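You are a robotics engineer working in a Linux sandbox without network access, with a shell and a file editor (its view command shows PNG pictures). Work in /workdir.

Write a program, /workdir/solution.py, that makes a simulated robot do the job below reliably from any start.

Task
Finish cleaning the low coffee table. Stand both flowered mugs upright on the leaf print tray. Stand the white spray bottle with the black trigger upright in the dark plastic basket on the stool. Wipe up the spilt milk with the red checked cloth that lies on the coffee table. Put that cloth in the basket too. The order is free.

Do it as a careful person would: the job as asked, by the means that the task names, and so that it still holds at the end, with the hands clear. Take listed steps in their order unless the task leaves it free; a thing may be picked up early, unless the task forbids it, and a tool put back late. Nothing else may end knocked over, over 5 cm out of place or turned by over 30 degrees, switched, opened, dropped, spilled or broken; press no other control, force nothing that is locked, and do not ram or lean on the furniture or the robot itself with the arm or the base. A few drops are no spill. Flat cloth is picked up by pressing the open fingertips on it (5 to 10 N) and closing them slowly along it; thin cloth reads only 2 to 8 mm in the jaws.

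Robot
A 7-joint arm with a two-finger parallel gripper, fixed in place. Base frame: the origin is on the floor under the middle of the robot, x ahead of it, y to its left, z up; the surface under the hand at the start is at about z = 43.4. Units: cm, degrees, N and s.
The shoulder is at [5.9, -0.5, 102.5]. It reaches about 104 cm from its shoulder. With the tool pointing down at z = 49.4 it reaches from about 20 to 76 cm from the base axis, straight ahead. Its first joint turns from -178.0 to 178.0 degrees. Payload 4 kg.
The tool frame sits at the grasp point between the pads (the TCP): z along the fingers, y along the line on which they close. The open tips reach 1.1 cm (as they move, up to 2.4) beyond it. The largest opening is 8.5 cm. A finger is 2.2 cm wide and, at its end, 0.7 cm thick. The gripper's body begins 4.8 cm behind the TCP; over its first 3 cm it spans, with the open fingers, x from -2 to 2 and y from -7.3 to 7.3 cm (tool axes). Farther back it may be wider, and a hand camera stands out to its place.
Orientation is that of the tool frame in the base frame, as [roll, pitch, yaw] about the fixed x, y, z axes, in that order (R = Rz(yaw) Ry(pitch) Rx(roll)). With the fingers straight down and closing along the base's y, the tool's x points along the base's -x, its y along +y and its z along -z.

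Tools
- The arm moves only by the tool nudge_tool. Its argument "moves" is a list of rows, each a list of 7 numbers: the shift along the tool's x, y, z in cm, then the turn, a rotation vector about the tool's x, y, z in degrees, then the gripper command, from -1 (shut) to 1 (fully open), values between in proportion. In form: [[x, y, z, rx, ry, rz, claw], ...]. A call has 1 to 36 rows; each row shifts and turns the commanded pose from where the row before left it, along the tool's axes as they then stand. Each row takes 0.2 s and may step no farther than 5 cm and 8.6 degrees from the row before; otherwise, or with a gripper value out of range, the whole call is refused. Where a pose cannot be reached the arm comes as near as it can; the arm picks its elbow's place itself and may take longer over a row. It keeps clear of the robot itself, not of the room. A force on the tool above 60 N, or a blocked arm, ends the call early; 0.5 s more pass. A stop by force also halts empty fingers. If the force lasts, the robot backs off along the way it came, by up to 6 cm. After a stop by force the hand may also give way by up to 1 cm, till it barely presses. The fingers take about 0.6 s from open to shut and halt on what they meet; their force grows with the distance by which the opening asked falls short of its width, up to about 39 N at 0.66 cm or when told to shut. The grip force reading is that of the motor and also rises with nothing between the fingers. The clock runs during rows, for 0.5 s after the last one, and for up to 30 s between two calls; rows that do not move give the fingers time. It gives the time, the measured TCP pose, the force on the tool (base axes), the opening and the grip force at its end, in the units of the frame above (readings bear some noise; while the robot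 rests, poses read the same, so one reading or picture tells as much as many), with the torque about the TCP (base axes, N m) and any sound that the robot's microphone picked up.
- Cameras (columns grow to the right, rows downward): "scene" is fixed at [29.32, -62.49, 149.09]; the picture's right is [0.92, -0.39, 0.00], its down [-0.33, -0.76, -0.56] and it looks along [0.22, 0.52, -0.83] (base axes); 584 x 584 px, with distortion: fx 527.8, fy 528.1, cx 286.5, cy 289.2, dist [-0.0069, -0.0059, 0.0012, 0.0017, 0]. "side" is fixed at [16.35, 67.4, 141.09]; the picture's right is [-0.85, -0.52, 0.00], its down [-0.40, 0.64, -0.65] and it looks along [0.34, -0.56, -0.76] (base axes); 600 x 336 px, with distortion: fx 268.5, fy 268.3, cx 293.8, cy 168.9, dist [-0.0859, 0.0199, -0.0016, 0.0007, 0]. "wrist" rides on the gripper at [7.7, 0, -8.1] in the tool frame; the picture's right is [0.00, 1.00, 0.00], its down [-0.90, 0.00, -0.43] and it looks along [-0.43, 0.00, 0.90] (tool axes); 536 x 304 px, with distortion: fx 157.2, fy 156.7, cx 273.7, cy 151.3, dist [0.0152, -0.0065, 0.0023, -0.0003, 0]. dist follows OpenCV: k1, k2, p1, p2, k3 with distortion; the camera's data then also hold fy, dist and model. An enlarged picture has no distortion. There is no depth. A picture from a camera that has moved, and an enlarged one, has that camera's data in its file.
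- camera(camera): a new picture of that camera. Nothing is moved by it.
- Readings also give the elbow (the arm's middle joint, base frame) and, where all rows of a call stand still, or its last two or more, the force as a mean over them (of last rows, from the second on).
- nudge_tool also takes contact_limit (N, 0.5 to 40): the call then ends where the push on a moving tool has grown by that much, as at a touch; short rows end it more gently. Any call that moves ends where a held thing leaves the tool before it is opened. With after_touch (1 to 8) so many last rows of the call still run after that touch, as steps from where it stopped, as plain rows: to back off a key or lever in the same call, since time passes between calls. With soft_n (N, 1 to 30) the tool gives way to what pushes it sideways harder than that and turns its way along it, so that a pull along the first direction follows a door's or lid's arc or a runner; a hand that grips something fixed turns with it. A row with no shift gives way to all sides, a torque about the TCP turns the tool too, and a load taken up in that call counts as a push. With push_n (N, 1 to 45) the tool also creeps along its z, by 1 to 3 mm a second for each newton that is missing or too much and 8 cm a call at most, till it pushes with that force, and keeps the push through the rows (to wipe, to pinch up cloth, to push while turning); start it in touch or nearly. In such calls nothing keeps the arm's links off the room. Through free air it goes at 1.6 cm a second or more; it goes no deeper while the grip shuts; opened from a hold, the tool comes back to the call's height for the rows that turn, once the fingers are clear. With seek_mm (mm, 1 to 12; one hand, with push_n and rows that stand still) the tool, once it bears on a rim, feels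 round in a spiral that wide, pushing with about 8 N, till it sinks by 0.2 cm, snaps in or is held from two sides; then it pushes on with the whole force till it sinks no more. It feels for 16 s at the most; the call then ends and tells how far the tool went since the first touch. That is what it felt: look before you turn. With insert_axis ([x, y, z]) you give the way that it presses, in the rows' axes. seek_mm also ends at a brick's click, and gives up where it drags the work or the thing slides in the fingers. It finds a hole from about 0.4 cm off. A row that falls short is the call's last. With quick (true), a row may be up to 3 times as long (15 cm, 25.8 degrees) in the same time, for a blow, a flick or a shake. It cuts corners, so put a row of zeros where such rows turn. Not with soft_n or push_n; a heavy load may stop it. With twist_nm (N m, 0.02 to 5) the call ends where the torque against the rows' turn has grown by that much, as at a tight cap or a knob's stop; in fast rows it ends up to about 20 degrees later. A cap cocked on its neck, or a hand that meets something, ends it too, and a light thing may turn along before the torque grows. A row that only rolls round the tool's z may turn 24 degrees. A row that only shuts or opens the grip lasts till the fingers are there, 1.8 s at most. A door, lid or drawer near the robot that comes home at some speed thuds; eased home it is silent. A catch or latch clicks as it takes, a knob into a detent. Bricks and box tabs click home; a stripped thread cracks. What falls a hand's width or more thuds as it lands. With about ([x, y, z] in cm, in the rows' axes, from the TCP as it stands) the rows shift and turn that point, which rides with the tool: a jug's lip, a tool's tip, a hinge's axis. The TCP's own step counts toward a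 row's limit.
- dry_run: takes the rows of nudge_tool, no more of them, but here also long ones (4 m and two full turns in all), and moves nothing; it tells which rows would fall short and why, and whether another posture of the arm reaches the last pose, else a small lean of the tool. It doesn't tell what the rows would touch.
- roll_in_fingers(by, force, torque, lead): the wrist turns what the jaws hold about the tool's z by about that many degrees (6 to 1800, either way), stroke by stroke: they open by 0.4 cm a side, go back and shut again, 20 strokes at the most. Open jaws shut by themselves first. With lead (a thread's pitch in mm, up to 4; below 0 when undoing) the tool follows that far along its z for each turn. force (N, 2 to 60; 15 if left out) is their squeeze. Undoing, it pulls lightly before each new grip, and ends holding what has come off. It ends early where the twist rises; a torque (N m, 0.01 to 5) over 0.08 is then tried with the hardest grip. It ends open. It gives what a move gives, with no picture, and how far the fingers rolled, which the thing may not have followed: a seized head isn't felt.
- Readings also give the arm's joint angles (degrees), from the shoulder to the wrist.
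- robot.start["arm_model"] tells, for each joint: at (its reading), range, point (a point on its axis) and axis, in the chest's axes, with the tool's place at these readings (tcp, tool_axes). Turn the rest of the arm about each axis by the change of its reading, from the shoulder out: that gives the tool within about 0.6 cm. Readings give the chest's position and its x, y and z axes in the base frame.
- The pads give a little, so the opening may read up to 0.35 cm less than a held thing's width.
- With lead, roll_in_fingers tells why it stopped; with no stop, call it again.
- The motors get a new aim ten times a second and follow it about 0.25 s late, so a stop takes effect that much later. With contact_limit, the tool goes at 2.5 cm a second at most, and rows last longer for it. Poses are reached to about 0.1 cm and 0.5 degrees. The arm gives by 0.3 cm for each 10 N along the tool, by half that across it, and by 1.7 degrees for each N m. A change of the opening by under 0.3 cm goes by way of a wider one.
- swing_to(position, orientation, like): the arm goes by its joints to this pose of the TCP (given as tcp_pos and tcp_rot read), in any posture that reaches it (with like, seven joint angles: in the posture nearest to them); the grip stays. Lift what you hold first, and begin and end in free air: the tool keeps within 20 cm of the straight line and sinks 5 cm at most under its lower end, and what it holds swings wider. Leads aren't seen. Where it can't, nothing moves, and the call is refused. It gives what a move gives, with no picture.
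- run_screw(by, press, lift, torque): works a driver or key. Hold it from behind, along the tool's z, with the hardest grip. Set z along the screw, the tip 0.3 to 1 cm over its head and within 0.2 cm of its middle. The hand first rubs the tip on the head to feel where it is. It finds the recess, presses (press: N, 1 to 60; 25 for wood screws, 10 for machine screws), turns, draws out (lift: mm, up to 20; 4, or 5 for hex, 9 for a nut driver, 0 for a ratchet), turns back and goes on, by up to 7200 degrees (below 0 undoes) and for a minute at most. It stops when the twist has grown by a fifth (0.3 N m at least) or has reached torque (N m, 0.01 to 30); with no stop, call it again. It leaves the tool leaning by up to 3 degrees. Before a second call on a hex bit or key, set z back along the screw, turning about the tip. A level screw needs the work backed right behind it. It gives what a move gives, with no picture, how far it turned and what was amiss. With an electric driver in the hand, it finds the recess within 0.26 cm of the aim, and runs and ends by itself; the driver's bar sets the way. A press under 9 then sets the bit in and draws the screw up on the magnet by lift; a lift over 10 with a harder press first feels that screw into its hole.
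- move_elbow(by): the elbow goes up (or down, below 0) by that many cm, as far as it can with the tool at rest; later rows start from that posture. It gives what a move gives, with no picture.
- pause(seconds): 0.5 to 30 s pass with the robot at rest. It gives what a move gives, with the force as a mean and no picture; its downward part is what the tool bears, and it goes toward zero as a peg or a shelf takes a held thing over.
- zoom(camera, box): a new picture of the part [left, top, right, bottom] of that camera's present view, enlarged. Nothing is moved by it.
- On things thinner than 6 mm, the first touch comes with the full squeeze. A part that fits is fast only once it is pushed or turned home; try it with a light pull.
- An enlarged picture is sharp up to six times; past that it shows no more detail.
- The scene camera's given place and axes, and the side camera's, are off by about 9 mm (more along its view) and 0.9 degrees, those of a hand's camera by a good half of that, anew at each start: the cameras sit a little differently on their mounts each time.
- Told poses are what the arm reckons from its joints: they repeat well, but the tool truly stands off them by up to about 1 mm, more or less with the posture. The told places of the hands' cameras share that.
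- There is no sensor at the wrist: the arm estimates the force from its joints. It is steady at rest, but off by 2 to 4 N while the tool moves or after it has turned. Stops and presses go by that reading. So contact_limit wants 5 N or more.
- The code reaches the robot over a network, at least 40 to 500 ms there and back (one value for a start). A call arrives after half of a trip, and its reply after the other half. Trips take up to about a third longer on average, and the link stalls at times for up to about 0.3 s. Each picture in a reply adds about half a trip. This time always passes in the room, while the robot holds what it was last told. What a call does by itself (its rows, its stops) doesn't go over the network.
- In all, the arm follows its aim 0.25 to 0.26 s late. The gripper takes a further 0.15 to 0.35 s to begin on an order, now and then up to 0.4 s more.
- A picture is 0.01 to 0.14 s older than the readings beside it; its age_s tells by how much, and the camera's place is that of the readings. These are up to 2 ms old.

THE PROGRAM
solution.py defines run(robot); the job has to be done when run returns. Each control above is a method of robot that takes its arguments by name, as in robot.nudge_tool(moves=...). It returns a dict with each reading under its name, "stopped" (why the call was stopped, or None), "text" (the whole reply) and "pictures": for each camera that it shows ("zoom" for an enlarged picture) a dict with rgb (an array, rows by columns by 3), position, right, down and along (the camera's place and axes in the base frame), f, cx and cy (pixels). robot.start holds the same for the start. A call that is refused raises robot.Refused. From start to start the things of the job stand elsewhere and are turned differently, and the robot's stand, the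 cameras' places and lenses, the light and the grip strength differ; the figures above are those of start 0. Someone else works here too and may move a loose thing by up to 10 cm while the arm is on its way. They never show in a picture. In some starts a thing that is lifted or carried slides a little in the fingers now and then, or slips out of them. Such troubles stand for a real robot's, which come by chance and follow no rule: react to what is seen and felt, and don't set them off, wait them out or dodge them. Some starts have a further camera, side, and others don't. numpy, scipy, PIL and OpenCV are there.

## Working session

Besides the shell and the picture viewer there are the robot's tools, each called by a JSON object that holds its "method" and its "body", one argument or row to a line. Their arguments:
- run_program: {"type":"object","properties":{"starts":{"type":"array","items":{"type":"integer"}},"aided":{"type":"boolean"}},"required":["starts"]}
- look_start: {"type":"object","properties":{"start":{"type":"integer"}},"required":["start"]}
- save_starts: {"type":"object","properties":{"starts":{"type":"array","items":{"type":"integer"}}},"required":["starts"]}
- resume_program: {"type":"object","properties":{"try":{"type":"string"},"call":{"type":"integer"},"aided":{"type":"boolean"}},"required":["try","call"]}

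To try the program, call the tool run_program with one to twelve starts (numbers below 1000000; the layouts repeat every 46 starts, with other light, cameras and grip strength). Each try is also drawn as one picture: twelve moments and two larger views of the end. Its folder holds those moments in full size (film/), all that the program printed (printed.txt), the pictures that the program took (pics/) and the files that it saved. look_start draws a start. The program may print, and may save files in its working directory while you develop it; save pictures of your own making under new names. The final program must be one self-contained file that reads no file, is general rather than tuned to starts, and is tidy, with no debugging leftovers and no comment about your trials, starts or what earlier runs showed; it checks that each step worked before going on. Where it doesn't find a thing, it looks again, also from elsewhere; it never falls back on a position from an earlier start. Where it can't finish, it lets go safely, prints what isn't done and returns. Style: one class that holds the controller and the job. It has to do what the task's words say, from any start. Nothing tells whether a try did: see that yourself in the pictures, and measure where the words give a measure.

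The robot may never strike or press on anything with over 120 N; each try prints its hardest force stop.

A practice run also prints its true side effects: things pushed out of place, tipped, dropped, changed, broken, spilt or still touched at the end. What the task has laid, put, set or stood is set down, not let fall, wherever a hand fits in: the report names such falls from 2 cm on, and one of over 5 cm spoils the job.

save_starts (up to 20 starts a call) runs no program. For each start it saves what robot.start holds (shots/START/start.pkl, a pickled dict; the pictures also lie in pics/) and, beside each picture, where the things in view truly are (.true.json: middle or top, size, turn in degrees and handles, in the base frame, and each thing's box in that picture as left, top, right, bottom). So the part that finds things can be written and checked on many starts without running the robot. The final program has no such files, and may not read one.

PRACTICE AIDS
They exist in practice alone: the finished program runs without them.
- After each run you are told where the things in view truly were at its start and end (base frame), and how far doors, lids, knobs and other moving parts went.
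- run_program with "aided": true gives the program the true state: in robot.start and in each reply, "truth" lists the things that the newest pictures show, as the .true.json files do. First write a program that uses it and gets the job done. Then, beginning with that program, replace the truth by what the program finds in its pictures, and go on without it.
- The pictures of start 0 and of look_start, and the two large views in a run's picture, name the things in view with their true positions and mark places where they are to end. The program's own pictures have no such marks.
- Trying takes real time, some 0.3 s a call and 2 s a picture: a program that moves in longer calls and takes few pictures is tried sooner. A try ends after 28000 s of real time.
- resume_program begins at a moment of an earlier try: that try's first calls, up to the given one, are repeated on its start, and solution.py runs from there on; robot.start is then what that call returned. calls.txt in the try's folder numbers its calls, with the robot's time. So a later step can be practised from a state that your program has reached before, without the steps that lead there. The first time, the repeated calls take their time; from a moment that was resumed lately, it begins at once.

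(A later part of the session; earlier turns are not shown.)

```bash
cd /workdir; sed -n 331,700p dev/src/job.py; cat dev/src/devlog.py dev/src/devrun.py
```

```text
                    found.append((cost + crowding(gap), hand))
            for cost, hand in sorted(found, key=lambda option: option[0])[:4]:
                options.append((cost + min([np.inf, *(place[0] for place in self.places(thing, hand, trail))]), hand))
        return options

    def pick_up(self, thing, trail=None):
        """Take hold of a thing; gives up, with False, if it has been moved meanwhile."""
        grip = GRIPS[thing.kind]
        self.opening = grip.opening
        grasp = self.best_of(self.grasps(thing, trail), lambda hand: [*self.way_to(raised(hand, hand[2] + 7)), hand])
        self.travel(raised(grasp, grasp[2] + 7))
        seen = fitted(thing, [self.look(at_height(thing.xy, thing.z + SHAPES[thing.kind].rise), 7)])
        if seen.support < 0.4 or norm(seen.xy - thing.xy) > 0.7:
            return False
        if thing.kind == "mug":
            grasp[:2] = (seen.xy + thing.xy) / 2
        self.go([raised(grasp, grasp[2] + 4.8)])
        if not any(self.follow([grasp], 2.5, contact_limit=12) for _ in range(2)):
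            raise RuntimeError(f"the fingers met something on their way round the {thing.kind}")
        self.grip(grip.width - 0.4, 5)
        if abs(self.grip(0.0) - grip.width) > 0.7:
            raise RuntimeError(f"the {thing.kind} isn't between the fingers")
        self.load = SimpleNamespace(thing=thing, grasp=grasp, rise=grip.rise, hang=grip.rise, least=grip.width / 2)
        return True

    def set_down(self, trail=None):
        """Carry the load home and stand it there."""
        thing, grasp = self.load.thing, self.load.grasp
        home = self.home(thing)
        z = home.z + SHAPES[home.kind].rise + self.load.hang + (12 if thing.kind == "mug" else 4)
        if trail is not None:
            z = TRAIL_Z
        self.go([raised(grasp, grasp[2] + 3)], 6.0)
        for _ in range(4):
            place = self.best_of(self.places(thing, grasp, trail), lambda hand: [*self.way_to(raised(hand, z)), hand])
            if trail is not None:
                self.go([within_reach(raised(self.aim, z))])
            self.travel(raised(place, z))
            before = changed(home)
            if not self.recognise(home, self.look(at_height(home.xy, home.z + SHAPES[home.kind].rise), 22)):
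                raise RuntimeError(f"the {home.kind} isn't in sight")
            if norm(home.xy - before.xy) < 0.8 and abs(wrap(2 * (home.yaw - before.yaw))) < 12:
                break
        if trail is not None:
            inward = np.r_[(home.xy - place[:2]) / norm(home.xy - place[:2]), 0, 0, 0, 0]
            self.go([raised(place + across * inward, place[2] + up)
                     for across, up in ((5, z - place[2]), (5, 28), (9, 18), (8, 11), (0, 7))], 8.0)
        self.go([raised(place, place[2] + 3.5)], 8.0)
        self.touch_down(place[2])
        self.release()

    def release(self):
        """Open the fingers and take the hand up and away."""
        opening, self.load = GRIPS[self.load.thing.kind].opening, None
        self.opening = max(self.reading["gripper_width"] - 0.7, 0.0)
        self.grip(opening, 4)
        self.go([within_reach(raised(self.aim, self.aim[2] + 8))], 8.0)

    def put_away(self, thing, trail=None):
        """Stand a mug on the tray or the bottle in the basket, and see that it stands there."""
        for _ in range(4):
            self.opening = FULL_OPENING
            self.locate(thing)
            if self.is_home(thing):
                return
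            if self.pick_up(thing, trail):
                self.set_down(trail)
        raise RuntimeError(f"the {thing.kind} doesn't stay where it is put")

    # -- cloth and milk

    def upright_hand(self, points, z, opening):
        """(cost, pose) pairs for a hand that is to work at all these points, posed at the first."""
        obstacles, options = self.obstacles(), []
        for turn, lean in itertools.product(range(-120, 121, 10), range(0, 45, 5)):
            hands = [pose([*point, z], polar(points[0])[1] + turn, lean) for point in points]
            cost = max(map(strain, hands)) + 0.15 * lean
            if cost < np.inf:
                options.append((cost + crowding(min(clearance(hand, opening, obstacles) for hand in hands)), hands[0]))
        return options

    def pinch_cloth(self, choose):
        """Pinch up the cloth at the point that `choose` gives."""
        for _ in range(3):
            self.opening = FULL_OPENING
            self.locate_cloth()
            inner = self.cloth.points[self.cloth.depth > min(4.5, 0.7 * self.cloth.depth.max())]
            point = inner[norm(inner - choose()).argmin()]
            grasp = self.best_of(self.upright_hand([point], TABLE_Z + 1.5, 7.0),
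                                 lambda hand: [*self.way_to(raised(hand, 58)), hand])
            self.opening = 7.0
            self.travel(raised(grasp, 58))
            if cloth_cells([self.look()], cells_round(point, 3.0, 0.3), TABLE_Z + 0.3).mean() > 0.5:
                break
        self.go([raised(grasp, TABLE_Z + 4.5)], 10.0)
        self.touch_down(grasp[2])
        width = self.grip(0.0, 14, push_n=8)
        self.aim = self.measured()
        if width < 0.08:
            raise RuntimeError("the fingers didn't catch the cloth")
        hang = norm(self.cloth.points - point).max() + 1
        self.load = SimpleNamespace(thing=self.cloth, grasp=self.aim, rise=2.3, hang=max(hang, 19.0), least=0.03)

    def wipe(self, milk):
        """Rub the cloth over the milk in a spiral, out and back in."""
        centre, radius = cv2.minEnclosingCircle(np.float32(milk.points))
        radius = np.clip(radius, 3.0, 9.0)
        angles = np.arange(0, 360 * (radius / 1.7 + 2.5), 15.0)
        spread = np.minimum(1.7 * angles, 3.4 * (angles[-1] - angles)).clip(0, 360 * radius) / 360
        track = turned(centre + spread[:, None] * unit(angles) - self.table.xy, -self.table.yaw)
        track = self.table.xy + turned(track.clip(3.5 - self.table.half, self.table.half - 3.5), self.table.yaw)
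        hand = self.best_of(self.upright_hand(track[::7], TABLE_Z + 2.5, 0.5), self.way_to)
        if self.load.hang < 10:
            self.go(arc(raised(self.aim, 52), raised(hand, 52)), 6.0)
        else:
            self.travel(raised(hand, TABLE_Z + self.load.hang + 2))
        self.go([raised(hand, hand[2] + 3.5)], 10.0)
        self.touch_down(hand[2])
        self.follow([np.r_[point, self.aim[2], hand[3:]] for point in track], 7.0, push_n=6)
        if self.reading["stopped"]:
            raise RuntimeError("the cloth was held up on the table")

    def wipe_up(self, anchor=None):
        """Wipe till no milk is left. A cloth that may hang on `anchor` is taken by its far side,
        kept low and laid down again."""
        for _ in range(4):
            milk = self.milk_left()
            if milk.area < 0.6:
                return
            if not self.load:
                self.pinch_cloth(lambda: self.spill if anchor else self.cloth.xy)
            if anchor:
                self.load.hang = 5.0
            self.wipe(milk)
            if anchor:
                back = np.r_[self.spill + 13 * unit(bearing(anchor.xy - self.spill)), 49.0, self.aim[3:]]
                self.go([raised(self.aim, 55), raised(back, 55), back], 6.0)
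                self.release()
        raise RuntimeError("milk is still on the table")

    def stow_cloth(self):
        """Lay the cloth in the free half of the basket."""
        if not self.load:
            self.pinch_cloth(lambda: self.cloth.xy)
        basket = self.basket
        side = -np.sign((self.bottle.xy - basket.xy) @ unit(basket.yaw))
        point = basket.xy + 4.8 * side * unit(basket.yaw)
        options = [(cost + 5 * abs(unit(hand[3] - basket.yaw)[0]), hand)
                   for cost, hand in self.upright_hand([point], BASKET_FLOOR_Z + 7, 3.0)]
        z = BASKET_RIM_Z + self.load.hang + 3
        place = self.best_of(options, lambda hand: [*self.way_to(within_reach(raised(hand, z))), hand])
        self.travel(within_reach(raised(place, z)))
        self.go([raised(place, z - 5), raised(place, place[2] + 5)], 8.0)
        self.follow([place], 2.5, contact_limit=10)
        self.release()

    # -- the job

    def let_go(self):
        """Free the hand: put back what it holds, and take it up."""
        self.aim = self.measured()
        if self.load:
            grasp = self.load.grasp
            self.follow(self.way_to(raised(grasp, grasp[2] + 3.5)), 12.0)
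            self.touch_down(self.ground(self.aim) + self.load.rise)
            self.release()
        else:
            self.grip(min(max(self.opening, self.reading["gripper_width"] + 2), FULL_OPENING), 3)
            self.follow([within_reach(raised(self.aim, max(self.aim[2], 74)))], 10.0)

    def attempt(self, name, step, *arguments):
        for _ in range(4):
            try:
                step(*arguments)
                return True
            except (RuntimeError, self.robot.Refused) as trouble:
                print(f"{name}: {trouble}")
                self.let_go()
        print(f"Not done: {name}")
        return False

    def work(self):
        self.survey()
        self.locate_cloth()
        tied = self.touches_cloth(self.bottle)
        trail = bearing(min(self.cloth.points, key=lambda p: norm(p - (self.bottle.xy + 5 * unit(bearing(self.cloth.xy - self.bottle.xy))))) - self.bottle.xy) - self.bottle.yaw
        if not tied:
            self.attempt("bottle into the basket", self.put_away, self.bottle)
        for mug in sorted(self.mugs, key=self.touches_cloth):
            self.attempt("mug onto the tray", self.put_away, mug)
        self.attempt("milk wiped up", self.wipe_up, self.bottle if tied else None)
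        if tied:
            self.attempt("bottle into the basket", self.put_away, self.bottle, trail)
        else:
            self.attempt("cloth into the basket", self.stow_cloth)
        self.opening = FULL_OPENING
        self.inspect(self.basket)


def run(robot):
    TableCleaner(robot).work()

import pickle, sys as _sys, time as _time
class Spy:
    def __init__(s, robot):
        s._r = robot; s.start = robot.start; s.Refused = robot.Refused
        s.f = open('log.txt', 'w'); s.D = []; s.last = robot.start; s.n = 0; s.seen = {}
        for c, p in robot.start.get('pictures', {}).items(): s.keep('start_' + c, p, robot.start, c)
    def keep(s, tag, p, o, cam):
        s.D.append(dict(n=s.n, tag=tag, cam=cam, pic=dict(p), reading={k: v for k, v in s.last.items() if k not in ('pictures', 'truth')}, truth=o.get('truth')))
    def note(s, *a):
        print('   #', *a, file=s.f, flush=True)
    def __getattr__(s, name):
        def call(**kw):
            fr = _sys._getframe(1); st = []
            while fr and fr.f_code.co_name != 'run':
                st.append(fr.f_code.co_name); fr = fr.f_back
            tag = '/'.join(st[::-1])
            try: o = getattr(s._r, name)(**kw)
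            except s.Refused as e:
                print('REFUSED', name, tag, e, file=s.f, flush=True); raise
            s.n += 1
            opt = {k: v for k, v in kw.items() if k not in ('moves', 'position', 'orientation', 'like')}
            if 'tcp_pos' in o and name != 'camera':
                s.last = o
                known = ('time', 'tcp_', 'force', 'moment', 'gripper_', 'joint', 'elbow', 'chest')
                extra = [l for l in o['text'].split('\n') if not l.startswith(known)]
                print(s.n, tag, len(kw.get('moves', [])), opt or '', 't', o['time'], o['tcp_pos'], o['tcp_rot'], 'F', o['force'], 'w', o['gripper_width'], o['gripper_force'], 'j', [round(j) for j in o['joint angles']], '|'.join(extra), file=s.f, flush=True)
            else:
                print(s.n, tag, name, opt, o['text'][:200] if name == 'dry_run' else '', file=s.f, flush=True)
            for c, p in o.get('pictures', {}).items(): s.keep(tag, p, o, kw.get('camera', c))
            return o
        return call
    def close(s):
        pickle.dump(s.D, open('data.pkl', 'wb'))

class Dev(TableCleaner):
    """adds logging of the truth and outside pictures; behaviour is the same"""
    def __init__(s, robot):
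        s.cams = robot.start.get('pictures', {}); s.T = {}
        super().__init__(robot)
    def peek(s, P, rad, cam='scene'):
        if cam not in s.cams: return
        c=s.cams[cam];d=np.array(P)-c['position'];z=d@c['along']
        u=np.array([c['f']*(d@c['right'])/z+c['cx'],c['f']*(d@c['down'])/z+c['cy']]);r=rad*c['f']/z;H,W=c['rgb'].shape[:2]
        try: s.robot.zoom(camera=cam,box=[int(max(0,u[0]-r)),int(max(0,u[1]-r)),int(min(W,u[0]+r)),int(min(H,u[1]+r))])
        except s.robot.Refused: pass
    def truth(s):
        out=[]
        for t in (s.robot.D[-1]['truth'] or []):
            k={'flowered mug':'mug','spray bottle':'bottle','leaf print tray':'tray','plastic basket':'basket','checked cloth':'cloth'}.get(t['name'])
            if not k: continue
            th=SimpleNamespace(kind=k,xy=np.array(t.get('centre',t.get('top')))[:2],yaw=t.get('yaw',0)+{'bottle':180,'basket':90}.get(k,0),z=t.get('foot_top_z',[43.4])[0],tilt=t.get('tilt',0))
            if k=='mug': th.xy=th.xy-1.95*unit(th.yaw)
            out.append(th)
        return out
    def look(s,*a):
        v=super().look(*a)
        T=s.truth()
        if T: s.robot.note('truth',' '.join('%s(%.1f %.1f %.1f y%d t%d)'%(t.kind[:3],*t.xy,t.z,t.yaw,t.tilt) for t in T))
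        return v
    def recognise(s,thing,view,*a):
        b=thing.xy.copy();ok=super().recognise(thing,view,*a)
        T=[t for t in s.truth() if t.kind==thing.kind];e=''
        if T:
            t=min(T,key=lambda t:norm(t.xy-thing.xy));k=1 if thing.kind in('mug','bottle') else 2
            e='ERR %.2f %.0f'%(norm(t.xy-thing.xy),wrap(k*(thing.yaw-t.yaw))/k)
        s.robot.note('SEE',thing.kind,ok,thing.xy.round(1),round(thing.yaw),'moved %.1f'%norm(thing.xy-b),'score %.2f sup %.2f g %.2f'%(thing.score,getattr(thing,'support',0),getattr(thing,'growth',0)),'held' if s.load else '',e)
        s.robot.D[-1].update(gains=s.gains,shift=s.camera_shift.copy(),thing=changed(thing),prior=b)
        return ok
    def best_of(s,options,way):
        h=super().best_of(options,way);c=[c for c,x in options if x is h][0]
        s.robot.note('best',round(c,1),'of',round(min(c for c,x in options),1),h.round(1));return h
    def calibrate(s,m):
        ok=super().calibrate(m);s.robot.note('CAL',ok,s.camera_shift.round(2),s.gains.round(2));return ok
    def milk_left(s):
        m=super().milk_left();s.robot.note('MILK',round(m.area,2));s.robot.D[-1].update(gains=s.gains,shift=s.camera_shift.copy(),spill=s.spill,table=s.table,things=[changed(t) for t in s.standing()]);return m
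    def touch_down(s,z):
        r=super().touch_down(z);s.robot.note('TOUCH',s.load.thing.kind if s.load else '',round(s.aim[2]-z,2));return r
    def release(s,*a):
        if s.load.thing.kind!='mug': s.peek(s.aim[:3]-[0,0,8],20)
        super().release(*a)
def run(robot):
    spy=Spy(robot)
    try: Dev(spy).work()
    finally: spy.close()
```

{"method": "run_program", "body": {
  "starts": [1,4,12,22,5,9],
  "aided": true
}}

```text
start 1: the program crashed; ended at 762 s after 493 calls; force stops 0; side effects: none; picture: runs/018_start1/film.png
truly, at the start (base frame, cm): flowered mug middle [67.3, -17.5, 47.7], turned -119.0 degrees; leaf print tray top [34.0, -20.8, 43.7], turned -87.0 degrees; flowered mug middle [75.0, 3.1, 47.7], turned -157.0 degrees; spray bottle middle [26.2, 20.0, 52.0], turned 90.0 degrees; plastic basket top [47.8, 50.1, 45.3], turned 92.0 degrees; checked cloth middle [52.8, 15.2, 43.5], its own corners [[66.2, 1.5, 43.5], [66.6, 27.5, 43.5], [40.3, 28.3, 43.5], [39.9, 2.2, 43.5]], 100% lying open; plastic basket middle [47.8, 50.1, 50.7], turned 92.0 degrees; leaf print tray middle [34.0, -20.8, 44.2], turned -87.0 degrees
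truly, at the end (base frame, cm): flowered mug middle [68.1, -16.6, 47.7], turned -121.0 degrees; leaf print tray top [34.0, -20.8, 43.7], turned -87.0 degrees; flowered mug middle [33.0, -26.9, 48.0], turned -174.0 degrees; spray bottle middle [50.2, 43.5, 53.9], turned 46.0 degrees; plastic basket top [47.8, 46.7, 45.3], turned 90.0 degrees; checked cloth middle [51.7, 18.3, 45.2], its own corners [[50.6, 20.4, 43.5], [52.6, 23.4, 43.5], [46.0, 15.2, 44.0], [46.1, 14.9, 43.9]], 15% lying open; plastic basket middle [47.8, 46.7, 50.7], turned 90.0 degrees; black spray nozzle middle [46.0, 39.3, 65.9], turned to 90.0 degrees (shut 0.0, open 90.0); spray head middle [49.7, 43.0, 56.5], turned 46.0 degrees; black spray trigger middle [46.8, 40.1, 62.5], turned to -0.0 degrees (shut 0.0, open 22.0)
truly, parts that move: black spray nozzle turns from 0 (shut) to 90 (open) degrees: 90 at the start, 90 to 90 on the way, 90 at the end; black spray trigger turns from 0 (shut) to 22 (open) degrees: -0 at the start, -0 to -0 on the way, -0 at the end
bottle into the basket: no upright bottle is in sight
bottle into the basket: no upright bottle is in sight
bottle into the basket: no upright bottle is in sight
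bottle into the basket: no upright bottle is in sight
Not done: bottle into the basket
mug onto the tray: the tray isn't in sight
mug onto the tray: the tray isn't in sight
mug onto the tray: the tray isn't in sight
mug onto the tray: the tray isn't in sight
Not done: mug onto the tray
milk wiped up: the hand was held up on its way
milk wiped up: the hand was held up on its way
cloth into the basket: the cloth isn't in sight
cloth into the basket: the cloth isn't in sight
cloth into the basket: the cloth isn't in sight
cloth into the basket: the cloth isn't in sight
Not done: cloth into the basket
Traceback (most recent call last):
  File "solution.py", line 1164, in run
    try: Dev(spy).work()
         ~~~~~~~~~~~~~^^
  File "solution.py", line 1076, in work
    self.inspect(self.basket)
    ~~~~~~~~~~~~^^^^^^^^^^^^^
  File "solution.py", line 745, in inspect
    self.hover(over, 82.0 if thing.kind == "mug" else 90.0)
    ~~~~~~~~~~^^^^^^^^^^^^^^^^^^^^^^^^^^^^^^^^^^^^^^^^^^^^^
  File "solution.py", line 709, in hover
    self.travel(self.best_of(options, self.way_to))
    ~~~~~~~~~~~^^^^^^^^^^^^^^^^^^^^^^^^^^^^^^^^^^^^
  File "solution.py", line 633, in travel
    self.go([*over, goal], 15.0 if self.load else 24.0)
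    ~~~~~~~^^^^^^^^^^^^^^^^^^^^^^^^^^^^^^^^^^^^^^^^^^^^
  File "solution.py", line 607, in go
    raise RuntimeError("the hand was held up on its way")
RuntimeError: the hand was held up on its way

start 4: the program ran to its end; ended at 425 s after 263 calls; force stops 0; side effects: none; picture: runs/018_start4/film.png
truly, at the start (base frame, cm): flowered mug middle [74.1, 18.8, 47.7], turned -126.0 degrees; leaf print tray top [58.9, -9.1, 43.7], turned 130.0 degrees; flowered mug middle [61.1, 37.8, 47.7], turned -78.0 degrees; spray bottle middle [20.4, 26.2, 52.0], turned 135.0 degrees; plastic basket top [0.1, 72.5, 45.3], turned 48.0 degrees; checked cloth middle [26.7, 48.1, 43.5], its own corners [[45.8, 47.9, 43.5], [27.6, 66.5, 43.5], [8.5, 48.5, 43.5], [26.7, 29.8, 43.5]], 100% lying open; plastic basket middle [0.1, 72.5, 50.7], turned 48.0 degrees; spray head middle [21.0, 25.7, 54.6], turned 135.0 degrees; black spray nozzle middle [24.6, 22.0, 64.0], turned to 90.0 degrees (shut 0.0, open 90.0); black spray trigger middle [23.8, 22.8, 60.6], turned to -0.0 degrees (shut 0.0, open 22.0)
truly, at the end (base frame, cm): flowered mug middle [53.0, -4.5, 48.0], turned -169.0 degrees; leaf print tray top [58.9, -9.1, 43.7], turned 130.0 degrees; flowered mug middle [61.6, -15.3, 48.0], turned -134.0 degrees; spray bottle middle [20.1, 26.2, 52.0], turned 134.0 degrees; plastic basket top [0.1, 72.5, 45.3], turned 48.0 degrees; checked cloth middle [-3.0, 76.6, 47.5], its own corners [[-0.7, 77.4, 45.6], [-2.9, 83.3, 45.6], [-4.1, 74.8, 45.4], [-4.5, 70.9, 45.4]], 16% lying open; plastic basket middle [0.1, 72.5, 50.7], turned 48.0 degrees
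truly, parts that move: black spray nozzle turns from 0 (shut) to 90 (open) degrees: 90 at the start, 90 to 90 on the way, 90 at the end; black spray trigger turns from 0 (shut) to 22 (open) degrees: -0 at the start, -0 to -0 on the way, -0 at the end
bottle into the basket: the basket isn't in sight
bottle into the basket: the fingers met something on their way round the bottle
bottle into the basket: the fingers met something on their way round the bottle
bottle into the basket: the fingers met something on their way round the bottle
Not done: bottle into the basket
milk wiped up: the hand was held up on its way

start 12: the program ran to its end; ended at 420 s after 244 calls; force stops 0; side effects: none; picture: runs/018_start12/film.png
truly, at the start (base frame, cm): flowered mug middle [52.7, 66.4, 47.7], turned 113.0 degrees; leaf print tray top [75.6, 41.7, 43.7], turned 100.0 degrees; flowered mug middle [43.0, 32.4, 47.7], turned 23.0 degrees; spray bottle middle [85.8, 5.0, 52.0], turned -90.0 degrees; plastic basket top [68.5, -28.5, 45.3], turned 9.0 degrees; checked cloth middle [62.2, 9.8, 43.5], its own corners [[48.8, 23.5, 43.5], [48.4, -2.5, 43.5], [74.7, -3.3, 43.5], [75.1, 22.8, 43.5]], 100% lying open; plastic basket middle [68.5, -28.5, 50.7], turned 9.0 degrees
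truly, at the end (base frame, cm): flowered mug middle [52.7, 66.4, 47.7], turned 111.0 degrees; leaf print tray top [75.6, 41.7, 43.7], turned 100.0 degrees; flowered mug middle [78.6, 35.4, 48.0], turned 0.0 degrees; spray bottle middle [88.0, 4.9, 52.0], turned -91.0 degrees; plastic basket top [68.5, -28.5, 45.3], turned 9.0 degrees; checked cloth middle [69.0, -35.3, 47.5], its own corners [[66.3, -33.8, 45.4], [64.3, -34.3, 45.5], [71.6, -36.7, 45.8], [74.3, -38.3, 45.5]], 17% lying open; plastic basket middle [68.5, -28.5, 50.7], turned 9.0 degrees; spray head middle [88.0, 5.7, 54.6], turned -91.0 degrees
truly, parts that move: black spray nozzle turns from 0 (shut) to 90 (open) degrees: 90 at the start, 90 to 90 on the way, 90 at the end; black spray trigger turns from 0 (shut) to 22 (open) degrees: -0 at the start, -0 to -0 on the way, -0 at the end
bottle into the basket: the bottle isn't between the fingers
bottle into the basket: the bottle isn't between the fingers
bottle into the basket: the bottle isn't between the fingers
bottle into the basket: the hand was held up on its way
Not done: bottle into the basket
mug onto the tray: the tray isn't in sight
mug onto the tray: the tray isn't in sight
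mug onto the tray: the tray isn't in sight
mug onto the tray: the tray isn't in sight
Not done: mug onto the tray

start 22: the program ran to its end; ended at 592 s after 399 calls; force stops 0; side effects: spray was dropped, not set down; spray bottle was let fall 30 cm into its place; picture: runs/018_start22/film.png
truly, at the start (base frame, cm): flowered mug middle [8.9, 74.0, 47.7], turned -153.0 degrees; leaf print tray top [46.4, 70.0, 43.7], turned 121.0 degrees; flowered mug middle [31.5, 53.7, 47.7], turned 32.0 degrees; spray bottle middle [64.9, 50.8, 52.0], turned -45.0 degrees; plastic basket top [78.3, 22.0, 45.3], turned -24.0 degrees; checked cloth middle [51.3, 43.9, 43.7], its own corners [[32.3, 44.2, 43.5], [50.4, 25.5, 43.5], [69.3, 43.9, 43.5], [51.2, 61.6, 43.8]], 100% lying open; plastic basket middle [78.3, 22.0, 50.7], turned -24.0 degrees
truly, at the end (base frame, cm): flowered mug middle [48.3, 63.8, 48.0], turned -145.0 degrees; leaf print tray top [46.4, 70.0, 43.7], turned 121.0 degrees; flowered mug middle [30.7, 52.3, 47.7], turned 19.0 degrees; spray bottle middle [40.8, 23.2, 52.2], turned 18.0 degrees; plastic basket top [78.3, 22.0, 45.3], turned -24.0 degrees; checked cloth middle [42.5, 16.0, 36.0], its own corners [[44.9, 18.8, 23.1], [45.2, 16.6, 22.1], [48.6, 23.8, 43.6], [42.4, 22.5, 43.5]], 14% lying open; plastic basket middle [78.3, 22.0, 50.7], turned -24.0 degrees; spray head middle [40.0, 23.1, 54.8], turned 18.0 degrees; black spray nozzle middle [35.0, 22.0, 64.2], turned to 90.0 degrees (shut 0.0, open 90.0); black spray trigger middle [36.1, 22.2, 60.8], turned to -0.0 degrees (shut 0.0, open 22.0)
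truly, parts that move: black spray nozzle turns from 0 (shut) to 90 (open) degrees: 90 at the start, 90 to 90 on the way, 90 at the end; black spray trigger turns from 0 (shut) to 22 (open) degrees: -0 at the start, -0 to -0 on the way, -0 at the end
mug onto the tray: the hand was held up on its way
mug onto the tray: the tray isn't in sight
mug onto the tray: the tray isn't in sight
mug onto the tray: the tray isn't in sight
mug onto the tray: the tray isn't in sight
Not done: mug onto the tray
milk wiped up: the hand was held up on its way
milk wiped up: the cloth isn't in sight
milk wiped up: the hand was held up on its way
milk wiped up: the cloth isn't in sight
Not done: milk wiped up
bottle into the basket: the hand was held up on its way
bottle into the basket: the arm can't get there
bottle into the basket: the basket isn't in sight
bottle into the basket: the basket isn't in sight
Not done: bottle into the basket

start 5: the program ran to its end; ended at 442 s after 298 calls; force stops 0; side effects: none; picture: runs/018_start5/film.png
truly, at the start (base frame, cm): flowered mug middle [79.4, 24.6, 47.7], turned -53.0 degrees; leaf print tray top [51.1, -1.6, 43.7], turned -122.0 degrees; flowered mug middle [48.7, 31.8, 47.7], turned 114.0 degrees; spray bottle middle [18.6, 32.7, 52.0], turned 135.0 degrees; plastic basket top [5.3, 65.0, 45.3], turned -39.0 degrees; checked cloth middle [33.4, 41.0, 43.6], its own corners [[52.4, 41.2, 43.5], [34.0, 59.4, 43.5], [15.5, 40.9, 43.6], [33.6, 22.9, 43.5]], 100% lying open; plastic basket middle [5.3, 65.0, 50.7], turned -39.0 degrees; leaf print tray middle [51.1, -1.6, 44.2], turned -122.0 degrees; black spray nozzle middle [22.8, 28.5, 64.0], turned to 90.0 degrees (shut 0.0, open 90.0);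 black spray trigger middle [22.0, 29.4, 60.6], turned to -0.0 degrees (shut 0.0, open 22.0)
truly, at the end (base frame, cm): flowered mug middle [48.8, -8.5, 48.0], turned -61.0 degrees; leaf print tray top [51.1, -1.6, 43.7], turned -122.0 degrees; flowered mug middle [53.3, 4.7, 48.0], turned 145.0 degrees; spray bottle middle [32.4, 43.0, 52.0], turned 120.0 degrees; plastic basket top [5.3, 65.0, 45.3], turned -39.0 degrees; checked cloth middle [36.1, 44.0, 29.6], its own corners [[35.2, 42.3, 13.7], [33.1, 45.2, 18.6], [32.0, 50.8, 40.6], [33.3, 43.3, 29.9]], 12% lying open; plastic basket middle [5.3, 65.0, 50.7], turned -39.0 degrees; spray head middle [32.8, 42.3, 54.6], turned 120.0 degrees; black spray nozzle middle [35.3, 37.8, 64.1], turned to 90.0 degrees (shut 0.0, open 90.0); black spray trigger middle [34.8, 38.8, 60.7], turned to -0.0 degrees (shut 0.0, open 22.0)
truly, parts that move: black spray nozzle turns from 0 (shut) to 90 (open) degrees: 90 at the start, 90 to 90 on the way, 90 at the end; black spray trigger turns from 0 (shut) to 22 (open) degrees: -0 at the start, -0 to -0 on the way, -0 at the end
mug onto the tray: the mug slipped out of the fingers
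milk wiped up: the hand was held up on its way
bottle into the basket: the hand was held up on its way
bottle into the basket: the bottle slipped out of the fingers
bottle into the basket: the hand was held up on its way
bottle into the basket: the bottle slipped out of the fingers
Not done: bottle into the basket

start 9: the program ran to its end; ended at 524 s after 342 calls; force stops 0; side effects: cloth was laid on the spill, not wiped over it; picture: runs/018_start9/film.png
truly, at the start (base frame, cm): flowered mug middle [54.7, 38.3, 47.7], turned 98.0 degrees; leaf print tray top [76.2, 23.2, 43.7], turned 95.0 degrees; flowered mug middle [49.3, 13.9, 47.7], turned 7.0 degrees; spray bottle middle [81.3, -10.0, 52.0], turned -90.0 degrees; plastic basket top [62.2, -40.1, 45.3], turned -89.0 degrees; checked cloth middle [57.2, -5.1, 43.5], its own corners [[43.7, 8.5, 43.5], [43.4, -17.5, 43.5], [69.7, -18.2, 43.5], [69.7, 7.5, 44.9]], 100% lying open; plastic basket middle [62.2, -40.1, 50.7], turned -89.0 degrees
truly, at the end (base frame, cm): flowered mug middle [54.3, 38.1, 47.7], turned 100.0 degrees; leaf print tray top [76.2, 23.2, 43.7], turned 95.0 degrees; flowered mug middle [78.4, 16.9, 48.0], turned 4.0 degrees; spray bottle middle [57.7, -41.0, 53.9], turned -47.0 degrees; plastic basket top [62.2, -40.1, 45.3], turned -89.0 degrees; checked cloth middle [65.7, -40.6, 47.9], its own corners [[65.2, -36.7, 45.9], [64.5, -36.5, 45.4], [66.0, -42.1, 45.4], [68.6, -44.6, 45.5]], 20% lying open; plastic basket middle [62.2, -40.1, 50.7], turned -89.0 degrees; black spray nozzle middle [53.6, -36.7, 65.9], turned to 90.0 degrees (shut 0.0, open 90.0); spray head middle [57.1, -40.4, 56.5], turned -47.0 degrees; black spray trigger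 middle [54.4, -37.5, 62.5], turned to -0.0 degrees (shut 0.0, open 22.0)
truly, parts that move: black spray nozzle turns from 0 (shut) to 90 (open) degrees: 90 at the start, 90 to 90 on the way, 90 at the end; black spray trigger turns from 0 (shut) to 22 (open) degrees: -0 at the start, -0 to -0 on the way, -0 at the end
bottle into the basket: the bottle slipped out of the fingers
bottle into the basket: no upright bottle is in sight
bottle into the basket: no upright bottle is in sight
bottle into the basket: no upright bottle is in sight
Not done: bottle into the basket
mug onto the tray: the hand was held up on its way
mug onto the tray: the tray isn't in sight
mug onto the tray: the tray isn't in sight
mug onto the tray: the tray isn't in sight
mug onto the tray: the tray isn't in sight
Not done: mug onto the tray
```

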